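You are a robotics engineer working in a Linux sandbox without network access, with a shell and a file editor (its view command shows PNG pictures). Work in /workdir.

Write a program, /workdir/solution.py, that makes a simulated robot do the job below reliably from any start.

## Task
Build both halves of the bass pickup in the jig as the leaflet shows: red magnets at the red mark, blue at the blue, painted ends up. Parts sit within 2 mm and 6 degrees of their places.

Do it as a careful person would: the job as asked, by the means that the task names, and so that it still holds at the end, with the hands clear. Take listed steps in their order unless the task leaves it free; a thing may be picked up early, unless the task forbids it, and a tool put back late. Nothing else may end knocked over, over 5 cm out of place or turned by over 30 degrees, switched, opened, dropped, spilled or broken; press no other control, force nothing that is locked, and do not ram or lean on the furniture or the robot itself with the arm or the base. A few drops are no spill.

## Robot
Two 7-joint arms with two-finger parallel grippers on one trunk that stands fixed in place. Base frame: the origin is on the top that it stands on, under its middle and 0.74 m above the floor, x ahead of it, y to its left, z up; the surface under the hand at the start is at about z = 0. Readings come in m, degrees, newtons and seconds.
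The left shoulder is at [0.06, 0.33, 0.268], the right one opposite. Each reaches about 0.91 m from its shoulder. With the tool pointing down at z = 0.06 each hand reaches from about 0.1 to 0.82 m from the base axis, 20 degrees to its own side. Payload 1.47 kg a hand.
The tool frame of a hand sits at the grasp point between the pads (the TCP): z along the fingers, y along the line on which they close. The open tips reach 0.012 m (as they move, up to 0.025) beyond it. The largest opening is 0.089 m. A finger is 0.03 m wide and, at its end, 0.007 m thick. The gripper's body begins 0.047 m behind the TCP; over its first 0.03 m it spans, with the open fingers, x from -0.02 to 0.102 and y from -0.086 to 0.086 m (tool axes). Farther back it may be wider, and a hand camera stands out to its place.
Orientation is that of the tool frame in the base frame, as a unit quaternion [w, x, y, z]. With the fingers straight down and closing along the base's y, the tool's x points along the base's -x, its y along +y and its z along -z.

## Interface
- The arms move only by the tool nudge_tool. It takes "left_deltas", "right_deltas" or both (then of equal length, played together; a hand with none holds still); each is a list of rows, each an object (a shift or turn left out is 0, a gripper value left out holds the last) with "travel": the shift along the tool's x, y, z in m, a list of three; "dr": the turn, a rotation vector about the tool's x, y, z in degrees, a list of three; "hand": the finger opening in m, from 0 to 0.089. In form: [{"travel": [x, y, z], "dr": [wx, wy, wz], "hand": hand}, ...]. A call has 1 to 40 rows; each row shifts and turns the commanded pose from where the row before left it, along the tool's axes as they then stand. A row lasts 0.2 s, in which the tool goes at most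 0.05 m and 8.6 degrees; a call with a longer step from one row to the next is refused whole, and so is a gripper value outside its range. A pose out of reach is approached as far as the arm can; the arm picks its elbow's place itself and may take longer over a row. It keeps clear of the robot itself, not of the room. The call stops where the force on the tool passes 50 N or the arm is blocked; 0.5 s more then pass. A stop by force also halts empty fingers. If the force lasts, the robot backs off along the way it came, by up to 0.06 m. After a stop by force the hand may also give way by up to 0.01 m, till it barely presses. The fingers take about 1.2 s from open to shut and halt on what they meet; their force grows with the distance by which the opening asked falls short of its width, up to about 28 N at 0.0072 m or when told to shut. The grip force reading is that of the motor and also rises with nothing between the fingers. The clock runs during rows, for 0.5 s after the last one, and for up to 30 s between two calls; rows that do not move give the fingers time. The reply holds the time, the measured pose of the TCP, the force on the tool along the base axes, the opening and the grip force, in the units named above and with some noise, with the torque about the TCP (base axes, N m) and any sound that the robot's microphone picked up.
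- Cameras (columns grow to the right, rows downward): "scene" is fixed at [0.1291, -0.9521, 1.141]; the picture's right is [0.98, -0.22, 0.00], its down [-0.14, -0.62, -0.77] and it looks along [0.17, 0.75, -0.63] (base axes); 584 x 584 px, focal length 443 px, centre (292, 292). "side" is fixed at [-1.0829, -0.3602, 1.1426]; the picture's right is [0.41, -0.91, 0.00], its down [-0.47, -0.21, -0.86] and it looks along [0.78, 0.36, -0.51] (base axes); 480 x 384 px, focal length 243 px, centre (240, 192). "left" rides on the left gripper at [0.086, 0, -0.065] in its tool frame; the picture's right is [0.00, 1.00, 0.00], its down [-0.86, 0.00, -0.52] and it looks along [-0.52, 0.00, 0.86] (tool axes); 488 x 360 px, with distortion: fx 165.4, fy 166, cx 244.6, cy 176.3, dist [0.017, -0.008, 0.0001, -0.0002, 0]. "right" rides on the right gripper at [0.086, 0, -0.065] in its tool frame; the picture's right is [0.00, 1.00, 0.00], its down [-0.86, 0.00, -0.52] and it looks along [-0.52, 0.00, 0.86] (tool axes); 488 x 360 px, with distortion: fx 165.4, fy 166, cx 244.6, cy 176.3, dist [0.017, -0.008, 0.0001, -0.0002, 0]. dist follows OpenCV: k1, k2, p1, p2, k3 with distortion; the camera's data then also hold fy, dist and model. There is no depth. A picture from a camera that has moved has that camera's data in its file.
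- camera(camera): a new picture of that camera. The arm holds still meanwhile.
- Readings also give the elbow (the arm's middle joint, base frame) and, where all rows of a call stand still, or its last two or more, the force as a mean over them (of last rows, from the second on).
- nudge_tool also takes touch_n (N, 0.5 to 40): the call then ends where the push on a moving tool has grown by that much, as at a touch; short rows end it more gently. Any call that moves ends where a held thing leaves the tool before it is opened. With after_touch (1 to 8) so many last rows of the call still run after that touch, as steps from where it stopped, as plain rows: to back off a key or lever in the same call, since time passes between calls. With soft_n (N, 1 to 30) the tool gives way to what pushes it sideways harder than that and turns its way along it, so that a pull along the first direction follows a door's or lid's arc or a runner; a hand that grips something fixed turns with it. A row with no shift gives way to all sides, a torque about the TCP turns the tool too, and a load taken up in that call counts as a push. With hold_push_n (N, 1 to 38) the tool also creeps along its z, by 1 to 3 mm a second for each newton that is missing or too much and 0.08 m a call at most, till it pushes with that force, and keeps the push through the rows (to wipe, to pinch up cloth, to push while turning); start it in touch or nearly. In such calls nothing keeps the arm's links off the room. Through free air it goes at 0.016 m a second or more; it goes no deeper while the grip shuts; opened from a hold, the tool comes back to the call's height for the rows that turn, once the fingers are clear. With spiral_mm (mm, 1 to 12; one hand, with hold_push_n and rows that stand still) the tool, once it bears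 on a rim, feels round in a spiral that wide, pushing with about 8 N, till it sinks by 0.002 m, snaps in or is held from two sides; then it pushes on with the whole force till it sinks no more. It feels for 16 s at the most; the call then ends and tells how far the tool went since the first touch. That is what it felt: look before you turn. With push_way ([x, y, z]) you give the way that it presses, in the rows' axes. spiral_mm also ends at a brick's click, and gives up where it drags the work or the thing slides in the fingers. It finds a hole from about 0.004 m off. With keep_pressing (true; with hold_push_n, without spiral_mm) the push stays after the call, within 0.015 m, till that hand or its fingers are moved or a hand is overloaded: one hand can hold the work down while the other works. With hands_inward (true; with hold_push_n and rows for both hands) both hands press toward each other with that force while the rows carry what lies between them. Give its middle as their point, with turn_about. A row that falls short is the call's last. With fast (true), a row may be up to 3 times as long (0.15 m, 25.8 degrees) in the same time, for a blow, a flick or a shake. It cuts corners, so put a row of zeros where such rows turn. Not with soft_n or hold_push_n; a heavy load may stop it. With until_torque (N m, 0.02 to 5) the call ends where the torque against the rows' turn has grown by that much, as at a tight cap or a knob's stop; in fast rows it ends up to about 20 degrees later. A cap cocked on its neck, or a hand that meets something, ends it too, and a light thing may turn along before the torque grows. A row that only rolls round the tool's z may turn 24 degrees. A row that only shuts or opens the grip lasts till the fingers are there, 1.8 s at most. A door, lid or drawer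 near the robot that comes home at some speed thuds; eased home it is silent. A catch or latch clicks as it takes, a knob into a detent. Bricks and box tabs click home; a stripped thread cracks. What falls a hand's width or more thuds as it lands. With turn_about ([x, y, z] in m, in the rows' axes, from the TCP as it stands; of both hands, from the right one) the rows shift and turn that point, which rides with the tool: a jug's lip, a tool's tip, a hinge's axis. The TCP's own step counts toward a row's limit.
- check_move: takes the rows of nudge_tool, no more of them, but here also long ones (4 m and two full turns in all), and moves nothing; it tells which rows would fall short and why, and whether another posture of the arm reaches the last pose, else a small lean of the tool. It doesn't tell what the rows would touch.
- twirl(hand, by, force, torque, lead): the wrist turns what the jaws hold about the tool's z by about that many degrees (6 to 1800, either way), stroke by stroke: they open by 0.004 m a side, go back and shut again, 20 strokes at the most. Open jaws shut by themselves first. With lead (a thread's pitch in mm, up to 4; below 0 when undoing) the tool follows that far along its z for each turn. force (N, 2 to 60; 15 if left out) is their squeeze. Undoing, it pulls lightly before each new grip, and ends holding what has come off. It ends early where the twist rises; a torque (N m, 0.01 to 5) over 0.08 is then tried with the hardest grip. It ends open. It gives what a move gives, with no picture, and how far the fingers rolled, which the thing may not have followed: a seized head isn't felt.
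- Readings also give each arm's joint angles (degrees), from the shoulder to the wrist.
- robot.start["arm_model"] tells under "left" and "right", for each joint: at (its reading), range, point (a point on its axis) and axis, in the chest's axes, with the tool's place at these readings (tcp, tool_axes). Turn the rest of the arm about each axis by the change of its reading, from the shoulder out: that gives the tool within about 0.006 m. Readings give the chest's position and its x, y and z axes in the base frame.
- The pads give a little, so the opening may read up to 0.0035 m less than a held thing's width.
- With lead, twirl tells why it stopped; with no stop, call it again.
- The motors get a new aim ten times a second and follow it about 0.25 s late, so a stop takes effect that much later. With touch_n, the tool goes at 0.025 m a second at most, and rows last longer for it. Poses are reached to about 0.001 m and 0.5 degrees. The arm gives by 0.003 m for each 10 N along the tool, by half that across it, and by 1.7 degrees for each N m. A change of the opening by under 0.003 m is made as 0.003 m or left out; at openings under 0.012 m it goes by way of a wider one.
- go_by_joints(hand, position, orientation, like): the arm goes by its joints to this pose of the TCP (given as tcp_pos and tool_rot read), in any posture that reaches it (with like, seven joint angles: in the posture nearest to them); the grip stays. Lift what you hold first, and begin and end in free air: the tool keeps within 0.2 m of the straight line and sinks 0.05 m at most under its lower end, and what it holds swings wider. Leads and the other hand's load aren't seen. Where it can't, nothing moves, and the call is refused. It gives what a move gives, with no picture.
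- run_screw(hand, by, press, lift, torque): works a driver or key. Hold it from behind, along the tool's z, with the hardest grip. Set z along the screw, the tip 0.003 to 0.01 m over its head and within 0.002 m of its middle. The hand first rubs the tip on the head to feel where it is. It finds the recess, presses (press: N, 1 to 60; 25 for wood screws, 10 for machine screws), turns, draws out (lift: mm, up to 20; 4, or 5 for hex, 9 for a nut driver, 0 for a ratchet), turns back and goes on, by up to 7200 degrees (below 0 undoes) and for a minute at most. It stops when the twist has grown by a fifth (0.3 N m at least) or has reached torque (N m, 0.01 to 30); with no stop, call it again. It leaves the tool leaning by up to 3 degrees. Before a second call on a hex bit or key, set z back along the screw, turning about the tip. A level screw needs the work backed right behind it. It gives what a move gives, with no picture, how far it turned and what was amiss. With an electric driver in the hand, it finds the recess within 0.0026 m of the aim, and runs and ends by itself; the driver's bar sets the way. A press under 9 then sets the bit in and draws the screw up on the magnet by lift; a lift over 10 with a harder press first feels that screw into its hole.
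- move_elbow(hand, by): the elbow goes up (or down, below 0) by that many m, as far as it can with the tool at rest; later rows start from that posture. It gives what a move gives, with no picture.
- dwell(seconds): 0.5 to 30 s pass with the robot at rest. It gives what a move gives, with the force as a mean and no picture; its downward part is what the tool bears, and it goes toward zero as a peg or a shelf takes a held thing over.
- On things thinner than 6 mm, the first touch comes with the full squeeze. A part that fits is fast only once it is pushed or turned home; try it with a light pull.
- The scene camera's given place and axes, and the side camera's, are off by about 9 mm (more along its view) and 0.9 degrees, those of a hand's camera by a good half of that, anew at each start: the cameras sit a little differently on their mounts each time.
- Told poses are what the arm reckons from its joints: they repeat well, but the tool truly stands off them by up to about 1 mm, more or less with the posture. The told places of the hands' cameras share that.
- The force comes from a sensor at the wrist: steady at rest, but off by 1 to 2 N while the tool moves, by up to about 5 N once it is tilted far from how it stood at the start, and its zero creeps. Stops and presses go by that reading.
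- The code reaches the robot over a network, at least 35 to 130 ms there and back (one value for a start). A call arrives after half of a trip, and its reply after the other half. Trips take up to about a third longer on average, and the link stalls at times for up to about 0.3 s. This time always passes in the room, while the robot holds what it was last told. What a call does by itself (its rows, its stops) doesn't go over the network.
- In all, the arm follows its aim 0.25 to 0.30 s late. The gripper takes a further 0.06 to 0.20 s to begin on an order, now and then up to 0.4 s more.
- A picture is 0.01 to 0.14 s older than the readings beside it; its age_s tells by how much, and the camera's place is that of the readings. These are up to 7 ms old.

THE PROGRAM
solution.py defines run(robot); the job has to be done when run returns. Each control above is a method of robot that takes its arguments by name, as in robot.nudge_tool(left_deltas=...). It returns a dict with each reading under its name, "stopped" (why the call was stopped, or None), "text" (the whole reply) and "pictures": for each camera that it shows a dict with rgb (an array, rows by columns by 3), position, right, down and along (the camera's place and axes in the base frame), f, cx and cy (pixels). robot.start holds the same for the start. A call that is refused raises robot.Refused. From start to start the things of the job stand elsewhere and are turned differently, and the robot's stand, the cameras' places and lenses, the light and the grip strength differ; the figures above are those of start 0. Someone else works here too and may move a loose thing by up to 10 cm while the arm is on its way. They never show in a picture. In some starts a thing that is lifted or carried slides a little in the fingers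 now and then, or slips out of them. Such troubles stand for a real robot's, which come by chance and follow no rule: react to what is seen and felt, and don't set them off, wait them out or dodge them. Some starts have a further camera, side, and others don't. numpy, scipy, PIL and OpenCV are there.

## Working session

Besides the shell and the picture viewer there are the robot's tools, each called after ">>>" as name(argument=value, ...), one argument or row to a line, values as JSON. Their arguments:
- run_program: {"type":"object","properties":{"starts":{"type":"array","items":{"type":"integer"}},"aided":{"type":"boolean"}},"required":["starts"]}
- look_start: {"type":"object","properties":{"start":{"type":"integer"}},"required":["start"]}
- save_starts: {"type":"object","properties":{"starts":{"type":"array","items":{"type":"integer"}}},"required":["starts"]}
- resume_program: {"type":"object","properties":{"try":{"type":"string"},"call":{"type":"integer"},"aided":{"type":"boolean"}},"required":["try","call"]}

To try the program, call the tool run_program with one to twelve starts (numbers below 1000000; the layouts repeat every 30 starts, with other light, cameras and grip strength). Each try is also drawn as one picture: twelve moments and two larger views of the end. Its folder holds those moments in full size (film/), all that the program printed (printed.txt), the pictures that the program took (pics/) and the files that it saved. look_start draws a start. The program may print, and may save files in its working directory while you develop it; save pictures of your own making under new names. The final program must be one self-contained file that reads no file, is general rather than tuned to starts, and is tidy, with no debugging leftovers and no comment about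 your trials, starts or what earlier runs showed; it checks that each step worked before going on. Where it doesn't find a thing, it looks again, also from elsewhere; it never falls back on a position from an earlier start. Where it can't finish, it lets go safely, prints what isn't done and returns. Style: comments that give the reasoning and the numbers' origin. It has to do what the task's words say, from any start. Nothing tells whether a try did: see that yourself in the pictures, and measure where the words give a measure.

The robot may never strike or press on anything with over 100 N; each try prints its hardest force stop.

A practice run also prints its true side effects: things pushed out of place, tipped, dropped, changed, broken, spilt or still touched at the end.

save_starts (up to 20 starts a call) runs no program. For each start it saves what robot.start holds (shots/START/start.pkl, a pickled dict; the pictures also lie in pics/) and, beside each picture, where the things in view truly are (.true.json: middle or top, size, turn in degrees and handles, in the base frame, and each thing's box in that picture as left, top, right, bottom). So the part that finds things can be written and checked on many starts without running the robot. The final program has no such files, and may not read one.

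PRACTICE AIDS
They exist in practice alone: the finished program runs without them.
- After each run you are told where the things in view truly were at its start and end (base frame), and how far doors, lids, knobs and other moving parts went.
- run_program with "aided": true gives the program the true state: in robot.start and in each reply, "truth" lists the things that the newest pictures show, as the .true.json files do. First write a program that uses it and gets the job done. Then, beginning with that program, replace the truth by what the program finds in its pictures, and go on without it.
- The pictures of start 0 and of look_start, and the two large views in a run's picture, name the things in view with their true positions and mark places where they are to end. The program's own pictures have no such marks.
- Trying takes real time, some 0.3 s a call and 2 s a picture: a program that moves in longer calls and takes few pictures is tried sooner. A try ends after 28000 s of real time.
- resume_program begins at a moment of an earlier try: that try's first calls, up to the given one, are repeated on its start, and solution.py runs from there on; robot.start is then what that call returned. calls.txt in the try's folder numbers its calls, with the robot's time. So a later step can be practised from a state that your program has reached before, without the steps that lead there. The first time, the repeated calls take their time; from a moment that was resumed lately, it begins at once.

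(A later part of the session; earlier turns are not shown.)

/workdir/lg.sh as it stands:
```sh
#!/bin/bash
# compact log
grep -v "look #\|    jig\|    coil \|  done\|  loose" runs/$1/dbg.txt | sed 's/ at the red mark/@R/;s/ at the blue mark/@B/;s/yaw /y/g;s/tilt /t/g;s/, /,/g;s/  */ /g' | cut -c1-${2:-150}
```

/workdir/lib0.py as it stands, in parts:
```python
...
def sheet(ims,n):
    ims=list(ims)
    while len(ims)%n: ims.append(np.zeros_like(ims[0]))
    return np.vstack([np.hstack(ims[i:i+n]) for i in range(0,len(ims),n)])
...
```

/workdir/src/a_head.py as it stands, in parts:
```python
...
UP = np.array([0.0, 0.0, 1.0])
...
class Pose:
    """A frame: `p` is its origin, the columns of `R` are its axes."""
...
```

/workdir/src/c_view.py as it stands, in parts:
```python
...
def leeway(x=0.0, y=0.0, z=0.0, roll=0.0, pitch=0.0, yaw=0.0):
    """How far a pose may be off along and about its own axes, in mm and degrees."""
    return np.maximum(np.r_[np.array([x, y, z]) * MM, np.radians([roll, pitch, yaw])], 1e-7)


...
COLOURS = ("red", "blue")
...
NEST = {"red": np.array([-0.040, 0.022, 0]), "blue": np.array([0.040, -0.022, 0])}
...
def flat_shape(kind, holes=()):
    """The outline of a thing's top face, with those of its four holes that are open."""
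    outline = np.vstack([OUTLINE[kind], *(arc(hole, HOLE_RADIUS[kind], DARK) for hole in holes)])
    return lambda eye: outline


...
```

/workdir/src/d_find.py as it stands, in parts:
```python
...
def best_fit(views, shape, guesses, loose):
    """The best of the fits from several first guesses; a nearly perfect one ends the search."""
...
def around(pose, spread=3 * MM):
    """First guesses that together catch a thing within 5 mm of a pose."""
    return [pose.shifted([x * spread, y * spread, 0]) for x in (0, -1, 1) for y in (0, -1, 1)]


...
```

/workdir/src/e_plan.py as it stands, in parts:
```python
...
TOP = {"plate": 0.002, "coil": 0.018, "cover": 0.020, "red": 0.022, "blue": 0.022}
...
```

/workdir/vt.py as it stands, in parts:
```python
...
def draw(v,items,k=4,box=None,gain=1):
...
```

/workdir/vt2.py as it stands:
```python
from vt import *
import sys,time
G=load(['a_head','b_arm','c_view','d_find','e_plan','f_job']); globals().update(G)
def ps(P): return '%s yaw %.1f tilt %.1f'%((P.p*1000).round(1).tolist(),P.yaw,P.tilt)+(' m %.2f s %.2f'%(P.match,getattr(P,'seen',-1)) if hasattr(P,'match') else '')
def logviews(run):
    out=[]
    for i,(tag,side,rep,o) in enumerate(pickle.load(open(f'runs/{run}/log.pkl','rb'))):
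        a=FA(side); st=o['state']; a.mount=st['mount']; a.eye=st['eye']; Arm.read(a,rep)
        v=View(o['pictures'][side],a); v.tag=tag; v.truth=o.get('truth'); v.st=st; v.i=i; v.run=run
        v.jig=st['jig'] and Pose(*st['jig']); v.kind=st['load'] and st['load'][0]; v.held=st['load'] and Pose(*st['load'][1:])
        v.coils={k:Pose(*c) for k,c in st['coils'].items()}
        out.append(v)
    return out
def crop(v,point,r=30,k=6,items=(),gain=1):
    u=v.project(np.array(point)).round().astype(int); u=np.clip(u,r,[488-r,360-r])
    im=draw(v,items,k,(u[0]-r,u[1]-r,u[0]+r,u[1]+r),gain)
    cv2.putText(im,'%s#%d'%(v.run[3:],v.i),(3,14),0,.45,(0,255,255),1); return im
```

```bash
cd /workdir; ./lg.sh 019_start10 | grep "PLAN\|TRY\|!!\|STOP\|REF\|False off\|REPOSE" | cut -c1-120; grep ELBOW runs/019_start*/dbg.txt | awk '{for(i=1;i<=NF;i++) if($i=="dt" && $(i+1)>3) print}' | sed 's/\.0,/,/g;s/, /,/g' | cut -c15-140
```

```text
 REPOSE right
PLAN a plate@R ASIDE left red cost 13.7 drawback 1.0 [277.4,-63.8,22.0] y119.5 t90.0 real 174
 !! close_on the fingers did not get hold of a red part
 !! take the fingers did not get hold of a red part
PLAN a plate@R right plate cost 0.5 drawback 0.0 [259.1,229.8,17.9] y-87.1 t0.0 real 324
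 TRY plate 0 True
PLAN a plate@B right plate cost 0.1 drawback 0.0 [259.2,139.9,17.9] y-91.8 t0.0 real 393
 TRY plate 0 True
PLAN a coil@R ASIDE right coil cost 0.2 drawback 0.0 [323.1,140.1,24.4] y-85.0 t0.0 real 446
PLAN a coil@R ASIDE right coil cost 0.0 drawback 0.0 [263.3,-8.2,34.0] y-62.4 t0.0 real 496
PLAN a coil@R ASIDE right coil cost 0.0 drawback 0.0 [263.3,-8.0,34.0] y-62.2 t0.0 real 538
PLAN a coil@R ASIDE right coil cost 0.0 drawback 0.0 [263.3,-8.3,34.0] y-62.1 t0.0 real 582
PLAN a coil@R ASIDE right coil cost 0.0 drawback 0.0 [263.3,-8.9,34.0] y-62.1 t0.0 real 627
PLAN a coil@R ASIDE right coil cost 0.0 drawback 0.0 [263.2,-8.6,34.0] y-62.2 t0.0 real 672
PLAN a coil@R ASIDE right coil cost 0.0 drawback 0.0 [263.2,-8.5,34.0] y-62.2 t0.0 real 712
PLAN a coil@R ASIDE right coil cost 0.0 drawback 0.0 [263.5,-8.4,34.0] y-62.1 t0.0 real 754
PLAN a coil@R ASIDE right coil cost 0.0 drawback 0.0 [263.2,-8.5,34.0] y-62.2 t0.0 real 791
PLAN a coil@R ASIDE right coil cost 0.0 drawback 0.0 [263.5,-8.6,34.0] y-62.1 t0.0 real 820
PLAN a coil@R ASIDE right coil cost 0.0 drawback 0.0 [263.5,-8.6,34.0] y-62.1 t0.0 real 846
PLAN a coil@R ASIDE right coil cost 0.0 drawback 0.0 [263.6,-8.7,34.0] y-62.2 t0.0 real 875
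PLAN a coil@R ASIDE right coil cost 0.0 drawback 0.0 [263.6,-8.7,34.0] y-62.1 t0.0 real 906
PLAN a coil@R ASIDE right coil cost 0.0 drawback 0.0 [263.4,-8.5,34.0] y-62.1 t0.0 real 937
PLAN a coil@R ASIDE right coil cost 0.0 drawback 0.0 [263.2,-8.7,34.0] y-62.1 t0.0 real 967
PLAN a coil@R ASIDE right coil cost 0.0 drawback 0.0 [263.4,-8.9,34.0] y-62.1 t0.0 real 1008
PLAN a coil@R ASIDE right coil cost 0.0 drawback 0.0 [263.7,-8.7,34.0] y-62.1 t0.0 real 1047
PLAN a coil@R ASIDE right coil cost 0.0 drawback 0.0 [263.3,-8.6,34.0] y-62.1 t0.0 real 1081
PLAN a coil@R ASIDE right coil cost 0.0 drawback 0.0 [263.6,-8.8,34.0] y-62.1 t0.0 real 1116
PLAN a coil@R ASIDE right coil cost 0.0 drawback 0.0 [263.6,-8.3,34.0] y-62.1 t0.0 real 1164
PLAN a coil@R ASIDE right coil cost 0.0 drawback 0.0 [263.4,-8.5,34.0] y-62.1 t0.0 real 1206
PLAN a coil@R ASIDE right coil cost 0.0 drawback 0.0 [263.7,-8.5,34.0] y-62.1 t0.0 real 1250
PLAN a coil@R ASIDE right coil cost 0.0 drawback 0.0 [263.5,-8.5,34.0] y-62.1 t0.0 real 1297
PLAN a coil@R ASIDE right coil cost 0.0 drawback 0.0 [263.7,-8.6,34.0] y-62.1 t0.0 real 1340
PLAN a coil@R ASIDE right coil cost 0.0 drawback 0.0 [263.5,-8.7,34.0] y-62.1 t0.0 real 1388
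PLAN a coil@R ASIDE right coil cost 0.0 drawback 0.0 [263.4,-8.7,34.0] y-62.2 t0.0 real 1442
PLAN a coil@R right coil cost 0.0 drawback 0.0 [263.6,-8.7,34.0] y-62.1 t0.0 real 1492
 TRY coil 0 True
PLAN a coil@B right coil cost 1.9 drawback 0.0 [256.7,324.5,15.6] y163.7 t0.0 real 1557
 TRY coil 0 True
PLAN a red magnet@R right red cost 0.2 drawback 0.0 [335.8,-298.4,32.0] y150.0 t0.0 real 1649
 TRY red 0 True
PLAN a red magnet@R right red cost 0.6 drawback 0.0 [283.5,-201.9,32.0] y120.0 t0.0 real 1710
 TRY red 0 True
PLAN a red magnet@R right red cost 0.6 drawback 0.0 [335.4,-266.3,32.0] y150.0 t0.0 real 1765
 TRY red 0 True
PLAN a red magnet@R right red cost 0.7 drawback 0.0 [283.6,-234.2,32.0] y120.0 t0.0 real 1812
 TRY red 0 True
PLAN a blue magnet@B right blue cost 0.2 drawback 0.0 [283.1,-266.1,32.0] y120.0 t0.0 real 1869
 TRY blue 0 True
PLAN a blue magnet@B right blue cost 0.3 drawback 0.0 [335.4,-234.4,32.0] y150.0 t0.0 real 1937
 TRY blue 0 True
PLAN a blue magnet@B right blue cost 0.4 drawback 0.0 [335.6,-202.5,32.0] y120.0 t0.0 real 2006
 TRY blue 0 True
PLAN a blue magnet@B right blue cost 4.2 drawback 3.0 [259.7,-326.5,20.0] y-120.0 t0.0 real 2057
 TRY blue 0 True
PLAN a cover@R ASIDE left cover cost 1.4 drawback 0.0 [334.4,298.9,18.4] y129.1 t7.8 real 2131
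 !! sight_part a cover part is not where it was
 !! take a cover part is not where it was
PLAN a cover@R right cover cost 3.4 drawback 0.0 [387.0,139.7,22.1] y-96.1 t0.0 real 2318
 TRY cover 0 True
PLAN a cover@B left cover cost 10.6 drawback 1.0 [414.7,346.8,14.5] y119.2 t0.0 real 2412
 TRY cover 0 True
 seated a cover@B False off [0.2,2.6,0.4] y4.8 t1.9 m 0.60 s 1.00 TRUE d [1.4,0.7,1.0] y118.0 t0
 seated a cover@B False off [-1.4,2.4,-0.6] y1.7 t5.5 m 0.75 s 1.00 TRUE d [-1.4,1.0,4.0] y118.0 t0
 seated a coil@B False off [-2.4,2.1,1.0] y0.2 t2.3 m 0.55 s 1.00 TRUE d [-0.2,-3.2,1.8] y-62.0 t0
 seated a coil@B False off [-2.4,1.1,-0.0] y0.1 t0.9 m 0.68 s 1.00 TRUE d [4.6,-0.2,1.2] y-62.0 t0
10/dbg.txt:    ELBOW right [4,-54,-50,138,-39,85,-147.0] [-39,-32,-21,141,-12,70,-173.0] dt 17.2 [0.2,0.2,0.1] None
10/dbg.txt:    ELBOW left [11,-61,-52,137,-44,91,-141.0] [-41,-32,-20,141,-11,70,-174.0] dt 54.3 [0.3,0.3,0.0] None
10/dbg.txt:    ELBOW right [27,-80,-52,135,-55,109,-129.0] [-32,-34,-27,141,-16,72,-169.0] dt 73.3 [0.3,0.7,-0.5] None
10/dbg.txt:    ELBOW left [16,-68,-53,137,-48,96,-137.0] [-44,-32,-18,141,-10,70,-175.0] dt 683.4 [0.2,-0.3,-0.2] None
10/dbg.txt:    ELBOW right [17,-69,-53,136,-49,97,-136.0] [-39,-33,-21,141,-12,70,-173.0] dt 44.6 [0.6,0.3,-0.7] None
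10/dbg.txt:    ELBOW left [8,-59,-52,138,-42,88,-144.0] [-44,-32,-17,141,-9,70,-175.0] dt 69.5 [0.1,-0.2,-0.4] None
10/dbg.txt:    ELBOW right [34,-89,-50,134,-59,116,-124.0] [-8,-44,-44,139,-30,78,-156.0] dt 69.5 [-0.4,0.1,-0.3] None
10/dbg.txt:    ELBOW left [11,-61,-52,137,-44,91,-141.0] [-37,-33,-22,141,-13,71,-172.0] dt 90.4 [0.2,-0.1,-0.4] None
19/dbg.txt:    ELBOW right [-1,-50,-48,138,-35,82,-151.0] [-36,-33,-24,141,-13,70,-172.0] dt 29.9 [0.6,0.9,-0.1] None
19/dbg.txt:    ELBOW left [12,-62,-53,137,-44,91,-142.0] [-32,-34,-27,141,-15,71,-170.0] dt 48.4 [-0.4,0.4,-0.3] None
21/dbg.txt:    ELBOW left [13,-64,-53,137,-46,93,-140.0] [-37,-33,-23,141,-13,70,-172.0] dt 41.5 [0.2,0.1,0.5] None
21/dbg.txt:    ELBOW right [35,-90,-50,134,-59,118,-124.0] [-8,-45,-44,139,-30,78,-155.0] dt 75.7 [0,0.7,0.1] None
21/dbg.txt:    ELBOW left [16,-68,-53,137,-48,96,-137.0] [-30,-35,-28,141,-17,72,-168.0] dt 46.7 [0.5,-0.2,0.4] None
21/dbg.txt:    ELBOW right [14,-65,-53,137,-47,94,-139.0] [-42,-32,-18,141,-10,70,-175.0] dt 34.1 [0.2,0.1,0.3] None
21/dbg.txt:    ELBOW right [-63,-37,79,130,38,80,174.0] [-62,-35,79,130,37,79,175.0] dt 10.1 [0.1,-0.3,0.1] None
21/dbg.txt:    ELBOW left [-160,71,126,136,-50,99,-135.0] [-175,55,129,138,-39,86,-146.0] dt 43.1 [0,-0.2,0.3] None
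21/dbg.txt:    ELBOW right [11,-62,-52,137,-44,91,-142.0] [-37,-33,-23,141,-12,70,-172.0] dt 49.8 [0.2,-0.1,0.0] None
21/dbg.txt:    ELBOW left [-134,101,135,132,-64,130,-117.0] [-173,57,129,137,-41,88,-145.0] dt 46.4 [-0.5,0,0.3] None
21/dbg.txt:    ELBOW right [10,-60,-52,137,-43,90,-142.0] [-32,-34,-27,141,-16,71,-170.0] dt 27.1 [0.1,0.1,0.4] None
21/dbg.txt:    ELBOW left [-161,70,127,136,-50,99,-135.0] [-175,55,130,138,-40,86,-146.0] dt 47.1 [0.5,-0.3,0.0] None
```

```bash
cd /workdir; tail -75 runs/019_start10/dbg.txt | grep -v "sweep\|loose\|ELBOW" | cut -c1-160 | head -36; grep -m14 loose runs/019_start10/dbg.txt >/dev/null; awk '/PLAN a plate at the red mark  right/{exit} /loose/{a[n++]=$0} END{for(i=n-17;i<n;i++)print a[i]}' runs/019_start10/dbg.txt | cut -c1-90
cat > t7.py <<'EOF'
from vt2 import *
V=logviews('019_start10')
A=[v for v in V if v.tag=='audit']
ims=[]
for v in A[-7:-1]:
    jig=best_fit([v], flat_shape("jig"), around(v.jig), leeway(3, 3, 1, 0.3, 0.3, 2))
    im=draw(v,[(jig,flat_shape('jig'))]+[(jig@Pose(NEST[h]+UP*TOP['cover']),flat_shape('cover')) for h in COLOURS],k=1)
    cv2.putText(im,str(v.i),(3,14),0,.5,(0,255,255),1); ims.append(im)
cv2.imwrite('v/a.png',sheet(ims,3))
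EOF
python3 t7.py
```

```text
    settle miss [-0.0, 0.1, -0.1] 0.08
    feel True short [-0.0, -0.2, -2.6] p [311.7, 24.4, 55.2] f [-0.2, 0.0, 1.4] w 30.9
    TRY cover 0 True
    grip p [311.7, 24.4, 55.1] f [-0.2, 0.1, 0.7] w 37.7
  look #127 seat t 963
    jig [316.3, -32.1, 17.7] yaw 117.9 tilt 0.2 m 0.83 s 0.78
    seated a cover at the blue mark True off [0.1, -0.2, 0.1] yaw -0.3 tilt 0.2 m 0.99 s 1.00 TRUE d [0.3, 0.2, 0.0] yaw 118.0 tilt 0
  done seat
  look #128 audit t 967
    jig [316.4, -32.9, 19.2] yaw 117.7 tilt 0.3 m 0.63 s 1.00
    seated a cover at the red mark True off [0.3, -0.3, -0.3] yaw 0.1 tilt 0.1 m 1.00 s 1.00 TRUE d [-0.4, -0.4, 0.6] yaw -62.0 tilt 0
  look #129 audit t 971
    jig [319.5, -30.0, 18.5] yaw 117.7 tilt 0.2 m 0.80 s 0.56
    seated a cover at the blue mark False off [0.2, 2.6, 0.4] yaw 4.8 tilt 1.9 m 0.60 s 1.00 TRUE d [1.4, 0.7, 1.0] yaw 118.0 tilt 0
  look #130 audit t 975
    jig [315.7, -29.2, 22.2] yaw 117.3 tilt 0.5 m 0.94 s 1.00
    seated a cover at the blue mark False off [-1.4, 2.4, -0.6] yaw 1.7 tilt 5.5 m 0.75 s 1.00 TRUE d [-1.4, 1.0, 4.0] yaw 118.0 tilt 0
  done audit
  look #139 audit t 1040
    jig [316.5, -32.1, 19.9] yaw 117.5 tilt 0.4 m 0.72 s 1.00
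    seated a cover at the red mark True off [0.4, -0.3, -0.1] yaw 0.3 tilt 0.4 m 1.00 s 1.00 TRUE d [-0.6, 0.5, 1.5] yaw -62.0 tilt 0
  look #140 audit t 1042
    jig [316.1, -32.1, 18.7] yaw 117.8 tilt 0.1 m 0.78 s 1.00
    seated a coil at the blue mark False off [-2.4, 2.1, 1.0] yaw 0.2 tilt 2.3 m 0.55 s 1.00 TRUE d [-0.2, -3.2, 1.8] yaw -62.0 tilt 0
    seated a blue magnet at the blue mark True off [-0.3, 0.2, -0.0] yaw -0.0 tilt 0.0 m 0.65 s 1.00 TRUE d [0.5, -0.4, 0.8] yaw -103.0 tilt 0
    seated a blue magnet at the blue mark True off [-0.4, -0.0, -0.0] yaw -0.0 tilt 0.0 m 0.69 s 1.00 TRUE d [0.2, 0.3, 0.8] yaw -126.0 tilt 0
    seated a blue magnet at the blue mark True off [-0.3, -0.2, -0.0] yaw -0.0 tilt 0.0 m 0.65 s 1.00 TRUE d [0.7, 0.1, 0.8] yaw -91.0 tilt 0
    seated a blue magnet at the blue mark True off [-0.2, -0.2, -0.0] yaw -0.0 tilt 0.0 m 0.65 s 1.00 TRUE d [0.1, -0.2, 0.8] yaw 69.0 tilt 0
  look #141 audit t 1052
    jig [320.3, -29.6, 19.1] yaw 117.6 tilt 0.2 m 0.70 s 0.65
    seated a coil at the blue mark False off [-2.4, 1.1, -0.0] yaw 0.1 tilt 0.9 m 0.68 s 1.00 TRUE d [4.6, -0.2, 1.2] yaw -62.0 tilt 0
  done audit
  done recover
  look #150 audit t 1128
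    jig [315.5, -32.2, 18.4] yaw 117.8 tilt 0.2 m 0.75 s 1.00
    seated a cover at the red mark True off [0.2, -0.4, -0.2] yaw 0.1 tilt 0.5 m 1.00 s 1.00 TRUE d [-1.2, 0.2, 0.1] yaw -62.0 tilt 0
  loose red [277.4, -63.8, 22.0] yaw 119.5 tilt 90.0 m 0.50 s 1.00
  loose cover [387.0, 139.9, 22.9] yaw 84.3 tilt 0.0 m 1.00 s 0.92
  loose cover [334.4, 298.9, 18.4] yaw 129.1 tilt 7.8 m 1.00 s 1.00
  loose coil [256.7, 324.5, 15.6] yaw 163.7 tilt 0.0 m 0.98 s 1.00
  loose coil [323.1, 140.1, 24.4] yaw 95.0 tilt 0.0 m 0.97 s 1.00
  loose plate [259.1, 229.8, 17.9] yaw 92.9 tilt 0.0 m 1.00 s 1.00
  loose plate [259.2, 139.9, 17.9] yaw 88.2 tilt 0.0 m 1.00 s 1.00
  loose blue [283.1, -266.1, 32.0] yaw -0.0 tilt 0.0 m 0.95 s -1.00
  loose blue [335.4, -234.4, 32.0] yaw -0.0 tilt 0.0 m 0.95 s -1.00
  loose blue [335.6, -202.5, 32.0] yaw -0.0 tilt 0.0 m 0.88 s -1.00
  loose blue [259.7, -326.5, 20.0] yaw -0.0 tilt 0.0 m 0.85 s -1.00
  loose red [335.8, -298.4, 32.0] yaw -0.0 tilt 0.0 m 0.97 s -1.00
  loose red [335.4, -266.3, 32.0] yaw -0.0 tilt 0.0 m 0.82 s -1.00
  loose red [283.5, -201.9, 32.0] yaw -0.0 tilt 0.0 m 0.81 s -1.00
  loose red [283.6, -234.2, 32.0] yaw -0.0 tilt 0.0 m 0.77 s -1.00
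  loose red [273.5, -63.6, 22.0] yaw -84.8 tilt 90.0 m 0.54 s 1.00
  loose red [278.4, -65.6, 22.0] yaw 49.5 tilt 90.0 m 0.50 s 1.00
```

View /workdir/v/a.png

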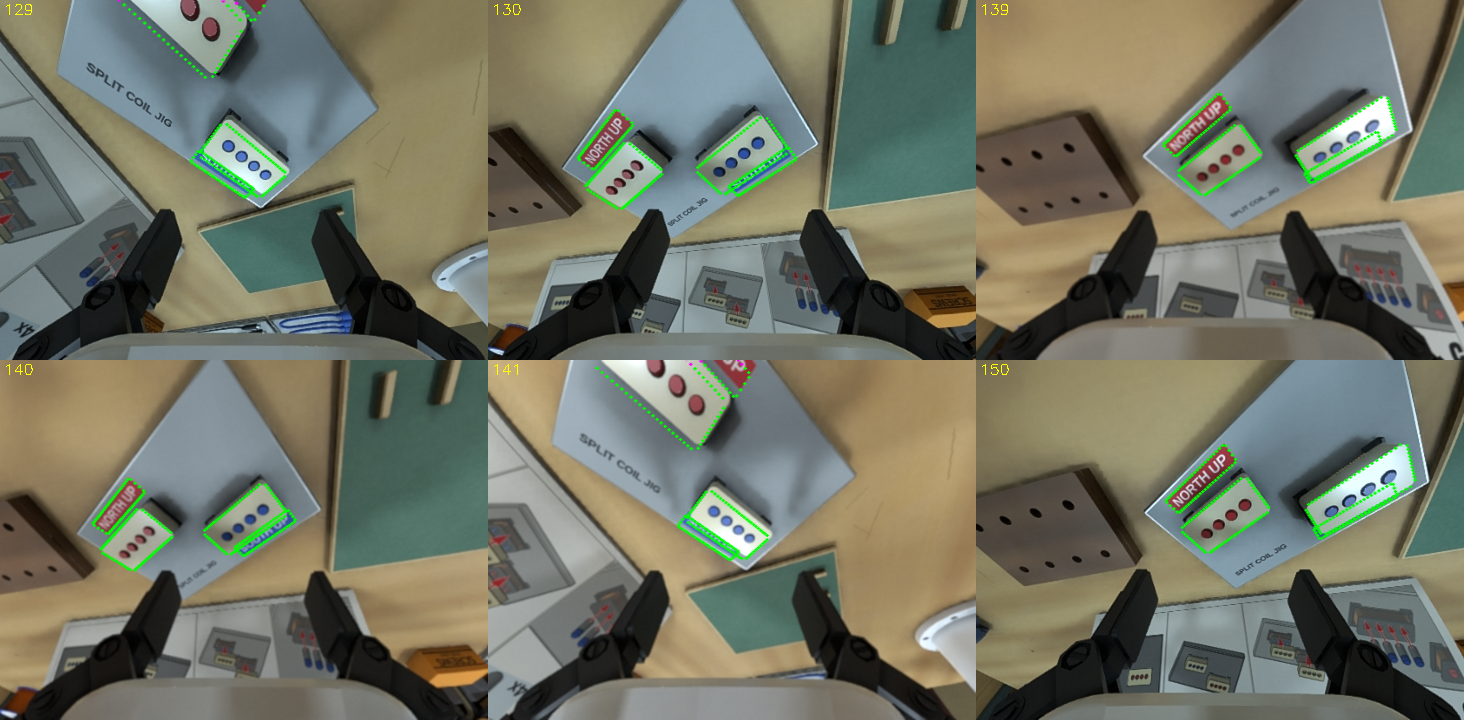

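```bash
cd /workdir; wc -l src/*.py; cat src/a_head.py src/b_arm.py
```

```text
   99 src/a_head.py
  254 src/b_arm.py
  276 src/c_view.py
  305 src/d_find.py
   14 src/dev.py
   48 src/dev2.py
   77 src/dev3.py
  217 src/e_plan.py
  390 src/f_job.py
 1680 total
import copy
import itertools

import cv2
import numpy as np
from scipy import ndimage
from scipy.optimize import least_squares
from scipy.spatial.transform import Rotation

MM = 0.001
UP = np.array([0.0, 0.0, 1.0])


class Setback(Exception):
    """A step did not work; whoever catches this looks again and tries anew."""


# --------------------------------------------------------------------------- geometry

def turn(vector):
    """Rotation matrix of a rotation vector (radians)."""
    return cv2.Rodrigues(np.asarray(vector, float))[0]


def turn_vector(matrix):
    return Rotation.from_matrix(matrix).as_rotvec()


def about_z(degrees):
    return turn([0, 0, np.radians(degrees)])


def about_y(degrees):
    return turn([0, np.radians(degrees), 0])


def pointing_down(yaw):
    """Tool axes with the fingers down. At yaw 0 the hand's camera is on the robot's side."""
    return about_z(yaw) @ np.diag([-1.0, 1.0, -1.0])


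def heading(vector):
    return np.degrees(np.arctan2(vector[1], vector[0]))


def wrap(degrees, period=360):
    return (degrees + period / 2) % period - period / 2


def unit(vector):
    return np.asarray(vector, float) / max(np.linalg.norm(vector), 1e-12)


class Pose:
    """A frame: `p` is its origin, the columns of `R` are its axes."""

    def __init__(self, p, R=np.eye(3)):
        self.p, self.R = np.array(p, float), np.array(R, float)

    def __call__(self, points):
        return np.asarray(points) @ self.R.T + self.p

    def __matmul__(self, other):
        return Pose(self(other.p), self.R @ other.R)

    def inv(self):
        return Pose(-self.R.T @ self.p, self.R.T)

    def shifted(self, by):
        return Pose(self.p + by, self.R)

    def raised(self, by):
        return self.shifted(UP * by)

    def backed(self, by):
        """Drawn back along its own z, as a hand draws back from what it points at."""
        return self.shifted(-self.R[:, 2] * by)

    def spun(self, degrees):
        return Pose(self.p, self.R @ about_z(degrees))

    def levelled(self):
        return Pose(self.p, about_z(self.yaw))

    def at_height(self, z):
        return self.raised(z - self.p[2])

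    def varied(self, change):
        """Shifted by change[:3] and turned by change[3:], along and about its own axes."""
        return self @ Pose(change[:3], turn(change[3:]))

    @property
    def yaw(self):
        return heading(self.R[:, 0])

    @property
    def tilt(self):
        return np.degrees(np.arccos(np.clip(abs(self.R[2, 2]), 0, 1)))


# --------------------------------------------------------------------------- the arms

OPEN = 0.089
TRAVEL_Z = 0.09     # a held magnet hangs 36 mm below the TCP and the work stands 40 mm high
NEAREST = 0.24      # closer to its own column than this, an arm folds up to its elbow's limit


def tip_reach(opening):
    """How far the finger tips stand beyond the TCP. The fingers swing on 55 mm links, which
    stand straight at an opening of 17 mm: 12 mm when wide open, 25 mm at the most."""
    return 0.0253 - 0.055 + np.sqrt(0.055 ** 2 - ((opening - 0.017) / 2) ** 2)


class Linkage:
    """Kinematics from the robot's own arm model; used to choose postures and ways round."""

    def __init__(self, model, chest):
        self.at, self.limits = np.array(model["at"]), np.array(model["range"])
        self.points = chest(model["point"])
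        self.axes = np.array([unit(a) for a in model["axis"]]) @ chest.R.T
        self.tool = chest @ Pose(model["tcp"], np.transpose(model["tool_axes"]))

    def forward(self, joints):
        """The tool's pose, the Jacobian and the joints' places."""
        link, points, axes = Pose([0, 0, 0]), [], []
        for point, axis, angle in zip(self.points, self.axes, np.radians(joints - self.at)):
            points.append(link(point))
            axes.append(link.R @ axis)
            R = turn(axis * angle)
            link = link @ Pose(point - R @ point, R)
        tool, points, axes = link @ self.tool, np.array(points), np.array(axes)
        return tool, np.vstack([np.cross(axes, tool.p - points).T, axes.T]), points

    def solve(self, pose, joints, free_roll=False):
        """Joint angles near `joints` that reach the pose, or None."""
        limits = self.limits.copy()
        if free_roll:
            limits[6] = -1000, 1000
        weight = np.array([1, 1, 1, 0.2, 0.2, 0.2])     # a radian counts as the hand's length
        for _ in range(60):
            tool, jacobian, _ = self.forward(joints)
            error = np.r_[pose.p - tool.p, turn_vector(pose.R @ tool.R.T)] * weight
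            if np.linalg.norm(error) < 0.5 * MM:
                return joints
            jacobian = jacobian * weight[:, None]
            for _ in range(2):      # the second pass leaves out joints that are at a limit
                step = np.degrees(jacobian.T @ np.linalg.solve(
                    jacobian @ jacobian.T + 1e-4 * np.eye(6), error))
                jacobian = jacobian * ~(((joints <= limits[:, 0]) & (step < 0))
                                        | ((joints >= limits[:, 1]) & (step > 0)))
            joints = np.clip(joints + step * min(1, 20 / max(abs(step).max(), 1e-9)), *limits.T)
        return None

    def slack(self, joints):
        """Degrees to the nearest joint limit."""
        return np.minimum(joints - self.limits[:, 0], self.limits[:, 1] - joints).min()

    def postures(self, poses, now):
        """Elbow-up postures at the first pose from which the others follow, best first."""
        rng, found = np.random.default_rng(0), []
        for seed in [now, *rng.uniform(*self.limits.T, (60, 7))]:
            chain = [self.solve(poses[0], seed)]
            for pose in poses[1:]:
                if chain[-1] is not None:
                    chain.append(self.solve(pose, chain[-1]))
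            if chain[-1] is not None and min(self.forward(q)[2][3, 2] for q in chain) > 0.36:
                slack = min(self.slack(q) for q in chain)
                found.append((min(slack, 25) - 0.04 * abs(chain[0] - now).sum(), chain[0]))
        distinct = []
        for _, joints in sorted(found, key=lambda entry: -entry[0]):
            if all(abs(joints - other).max() > 30 for other in distinct):
                distinct.append(joints)
        return distinct


def rows_through(start, poses, step, degrees):
    """Rows for nudge_tool that lead through the poses, none longer than step and degrees.
    The robot plays rows to 0.1 mm only, so each row makes up for the rounding of the last."""
    rows, before, reached = [], np.zeros(3), start
    for pose in poses:
        shift, spin = pose.p - start.p, turn_vector(start.R.T @ pose.R)
        if np.linalg.norm(before) > MM and unit(shift) @ unit(before) < 0.5:
            rows.append({})     # the arm lags by a row and would cut the corner
        count = int(np.ceil(max(np.linalg.norm(shift) / step,
                                np.degrees(np.linalg.norm(spin)) / degrees, 1e-9)))
        for t in np.arange(1, count + 1) / count:
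            gap = reached.inv() @ Pose(start.p + shift * t, start.R @ turn(spin * t))
            travel, dr = gap.p.round(4), np.degrees(turn_vector(gap.R)).round(1)
            rows.append({"travel": travel.tolist(), "dr": dr.tolist()})
            reached = reached.varied(np.r_[travel, np.radians(dr)])
        start, before = pose, shift
    return rows


class Arm:
    def __init__(self, robot, side):
        start = robot.start
        self.robot, self.side = robot, side
        chest = Pose(start["chest position"], np.transpose(start["chest axes"]))
        self.linkage = Linkage(start["arm_model"][side], chest)
        self.column = self.linkage.points[0, :2]
        self.outward = np.sign(self.column[1])
        self.read(start)
        self.aim = self.pose        # rows count from the commanded pose, not the measured one
        self.eye = self.pose.inv()(start["pictures"][side]["position"])
        self.mount = np.zeros(6)    # how the camera sits off its told place, in its own axes
        self.calibrated = False

    def read(self, reply):
        def get(name):
            return np.array(reply[f"{self.side}_{name}"], float)
        self.pose = Pose(get("tcp_pos"), Rotation.from_quat(np.roll(get("tool_rot"), -1)).as_matrix())
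        self.force, self.joints = get("contact_force"), get("joint angles")
        self.opening, self.elbow = float(get("gripper_width")), get("elbow")
        self.reply = reply

    def look(self):
        return View(self.robot.camera(camera=self.side)["pictures"][self.side], self)

    def send(self, rows, **options):
        """Play some rows. Returns why they were stopped early, if they were."""
        self.read(self.robot.nudge_tool(**{f"{self.side}_deltas": rows}, **options))
        stopped = self.reply["stopped"] or ""
        if "out of reach" in self.reply["text"] or "left the tool" in stopped or (stopped and not options):
            self.aim = self.pose
            raise Setback(f"the {self.side} arm was stopped: {stopped.split(';')[0] or 'out of reach'}")
        return stopped

    def move(self, *poses, step=0.04, hand=None):
        """Straight lines through free air."""
        rows = rows_through(self.aim, poses, step, 8.4)
        if hand is not None:
            rows[0]["hand"] = float(hand)
        for first in range(0, len(rows), 40):
            self.send(rows[first:first + 40])
        # The tool ends a steady half millimetre off its aim, give or take as much at random.
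        # Taking over a part of each miss cancels the one without chasing the other.
        miss = poses[-1].inv() @ self.pose
        share = 0.4 if np.linalg.norm(miss.p) < 2 * MM else 0.8
        self.aim = poses[-1].varied(np.r_[miss.p, turn_vector(miss.R)] * share)

    def settle(self, goal):
        """Come down onto a pose, and again from a little higher if that left the tool beside it."""
        self.move(goal, step=4 * MM)
        for _ in range(3):
            if np.linalg.norm((self.pose.p - goal.p)[:2]) > 0.35 * MM:
                self.move(goal.raised(2 * MM), goal)

    def feel(self, pose, newtons, step=2 * MM, slow=1.0):
        """Go straight toward a pose until something pushes back. A stop acts a row late, so
        the last stretch (`slow`), where a touch is due, goes in short steps."""
        start = self.aim
        way = unit(pose.p - start.p)
        near = pose.shifted(-way * slow) if np.linalg.norm(pose.p - start.p) > slow else start
        rows = rows_through(start, [near], 5 * MM, 4) if near is not start else []
        touched = self.send(rows + rows_through(near, [pose], step, 4), touch_n=newtons)
        # After a touch the commanded pose stays on the line, as far along as the tool got.
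        self.aim = Pose(start.p + way * ((self.pose.p - start.p) @ way), pose.R) if touched else pose
        return bool(touched)

    def grip(self, opening):
        self.send([{"hand": float(opening)}])

    def reaches(self, poses):
        rows = rows_through(self.aim, poses, 0.3, 60)
        return "every row is in reach" in self.robot.check_move(**{f"{self.side}_deltas": rows})["text"]

    def twist_to(self, goal):
        return abs(wrap(heading(goal.R[:, 1]) - heading(self.aim.R[:, 1])))

    def ways_to(self, goal):
        """The ways over the work to a pose, for either sense of turning the wrist."""
        start = self.aim
        near = np.linalg.norm(goal.p[:2] - start.p[:2]) < 0.03
        spin = wrap(heading(goal.R[:, 1]) - heading(start.R[:, 1]))
        ways = []
        for twist in (spin, spin - np.copysign(360, spin)):
            if near and abs(twist) < 20:
                ways.append([goal])
                continue
            a, b = (pose.at_height(max(start.p[2], goal.p[2], TRAVEL_Z)) for pose in (start, goal))
            lean = turn_vector(a.R.T @ about_z(-twist) @ b.R)
            count = int(np.ceil(max(np.linalg.norm(b.p - a.p) / 0.078, abs(twist) / 33, 1)))
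            way = [a] if a.p[2] > start.p[2] else []
            for t in np.arange(1, count + 1) / count:
                p = a.p + (b.p - a.p) * t
                if t < 1:
                    if abs(twist) > 40 and abs(p[1]) < 0.45:
                        # The camera swings 0.1 m out, and the leaflet stands behind the work.
                        p[0] = min(p[0], 0.34)
                    radial = p[:2] - self.column
                    p[:2] = self.column + unit(radial) * max(np.linalg.norm(radial), NEAREST)
                way.append(Pose(p, about_z(twist * t) @ a.R @ turn(lean * t)))
            ways.append(way + ([goal] if b.p[2] > goal.p[2] else []))
        return ways

    def roll_after(self, way):
        """The last joint's angle at the end of a way, as far as the model foresees it."""
        joints = self.joints
        for pose in way:
            joints = self.linkage.solve(pose, joints, free_roll=True)
            if joints is None:
                return None
        return joints[6]

    def plain_way(self, goal, then=()):
        """A way to the goal from which the poses `then` are in reach too, or None."""
        ways = [(self.roll_after([*way, *then]), way) for way in self.ways_to(goal)]
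        ways = [(abs(roll), way) for roll, way in ways if roll is not None and abs(roll) < 215]
        for _, way in sorted(ways, key=lambda entry: entry[0]):
            if self.reaches([*way, *then]):
                return way
        return None

    def raise_elbow(self):
        """Over many moves the elbow wanders sideways, which costs reach and comes near things."""
        outward = unit(self.pose.backed(0.25).p[:2] - self.column)
        if abs((self.elbow[:2] - self.column) @ [-outward[1], outward[0]]) > 0.08:
            try:
                self.read(self.robot.move_elbow(hand=self.side, by=0.2))
            except self.robot.Refused:
                return
            self.aim = self.pose

    def go(self, goal, then=(), hand=None):
        """Travel to a pose, changing the arm's posture on the way if that is needed."""
        self.raise_elbow()
        way = self.plain_way(goal, then) or self.repose(goal, then)
        self.move(*way, hand=hand)

    def repose(self, goal, then):
        """Change posture high up, at a safe distance from the column and from the leaflet."""
        radial = goal.p[:2] - self.column
        spot = self.column + unit(radial) * np.clip(np.linalg.norm(radial), 0.2, 0.55)
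        high = Pose([min(spot[0], 0.27), spot[1], 0.22], goal.R)
        postures = self.linkage.postures([high, goal, *then], self.joints)
        if postures:
            self.move(self.aim.at_height(max(self.aim.p[2], 0.2)))
            if self.aim.p[0] > 0.3:
                self.move(self.aim.shifted([0.3 - self.aim.p[0], 0, 0]))
        for joints in postures[:3]:
            try:
                self.read(self.robot.go_by_joints(
                    hand=self.side, position=high.p.tolist(), like=joints.tolist(),
                    orientation=np.roll(Rotation.from_matrix(high.R).as_quat(), 1).tolist()))
            except self.robot.Refused:
                continue
            self.aim = self.pose
            way = self.plain_way(goal, then)
            if way:
                return way
        raise Setback(f"the {self.side} arm cannot reach {goal.p.round(3)}")
```

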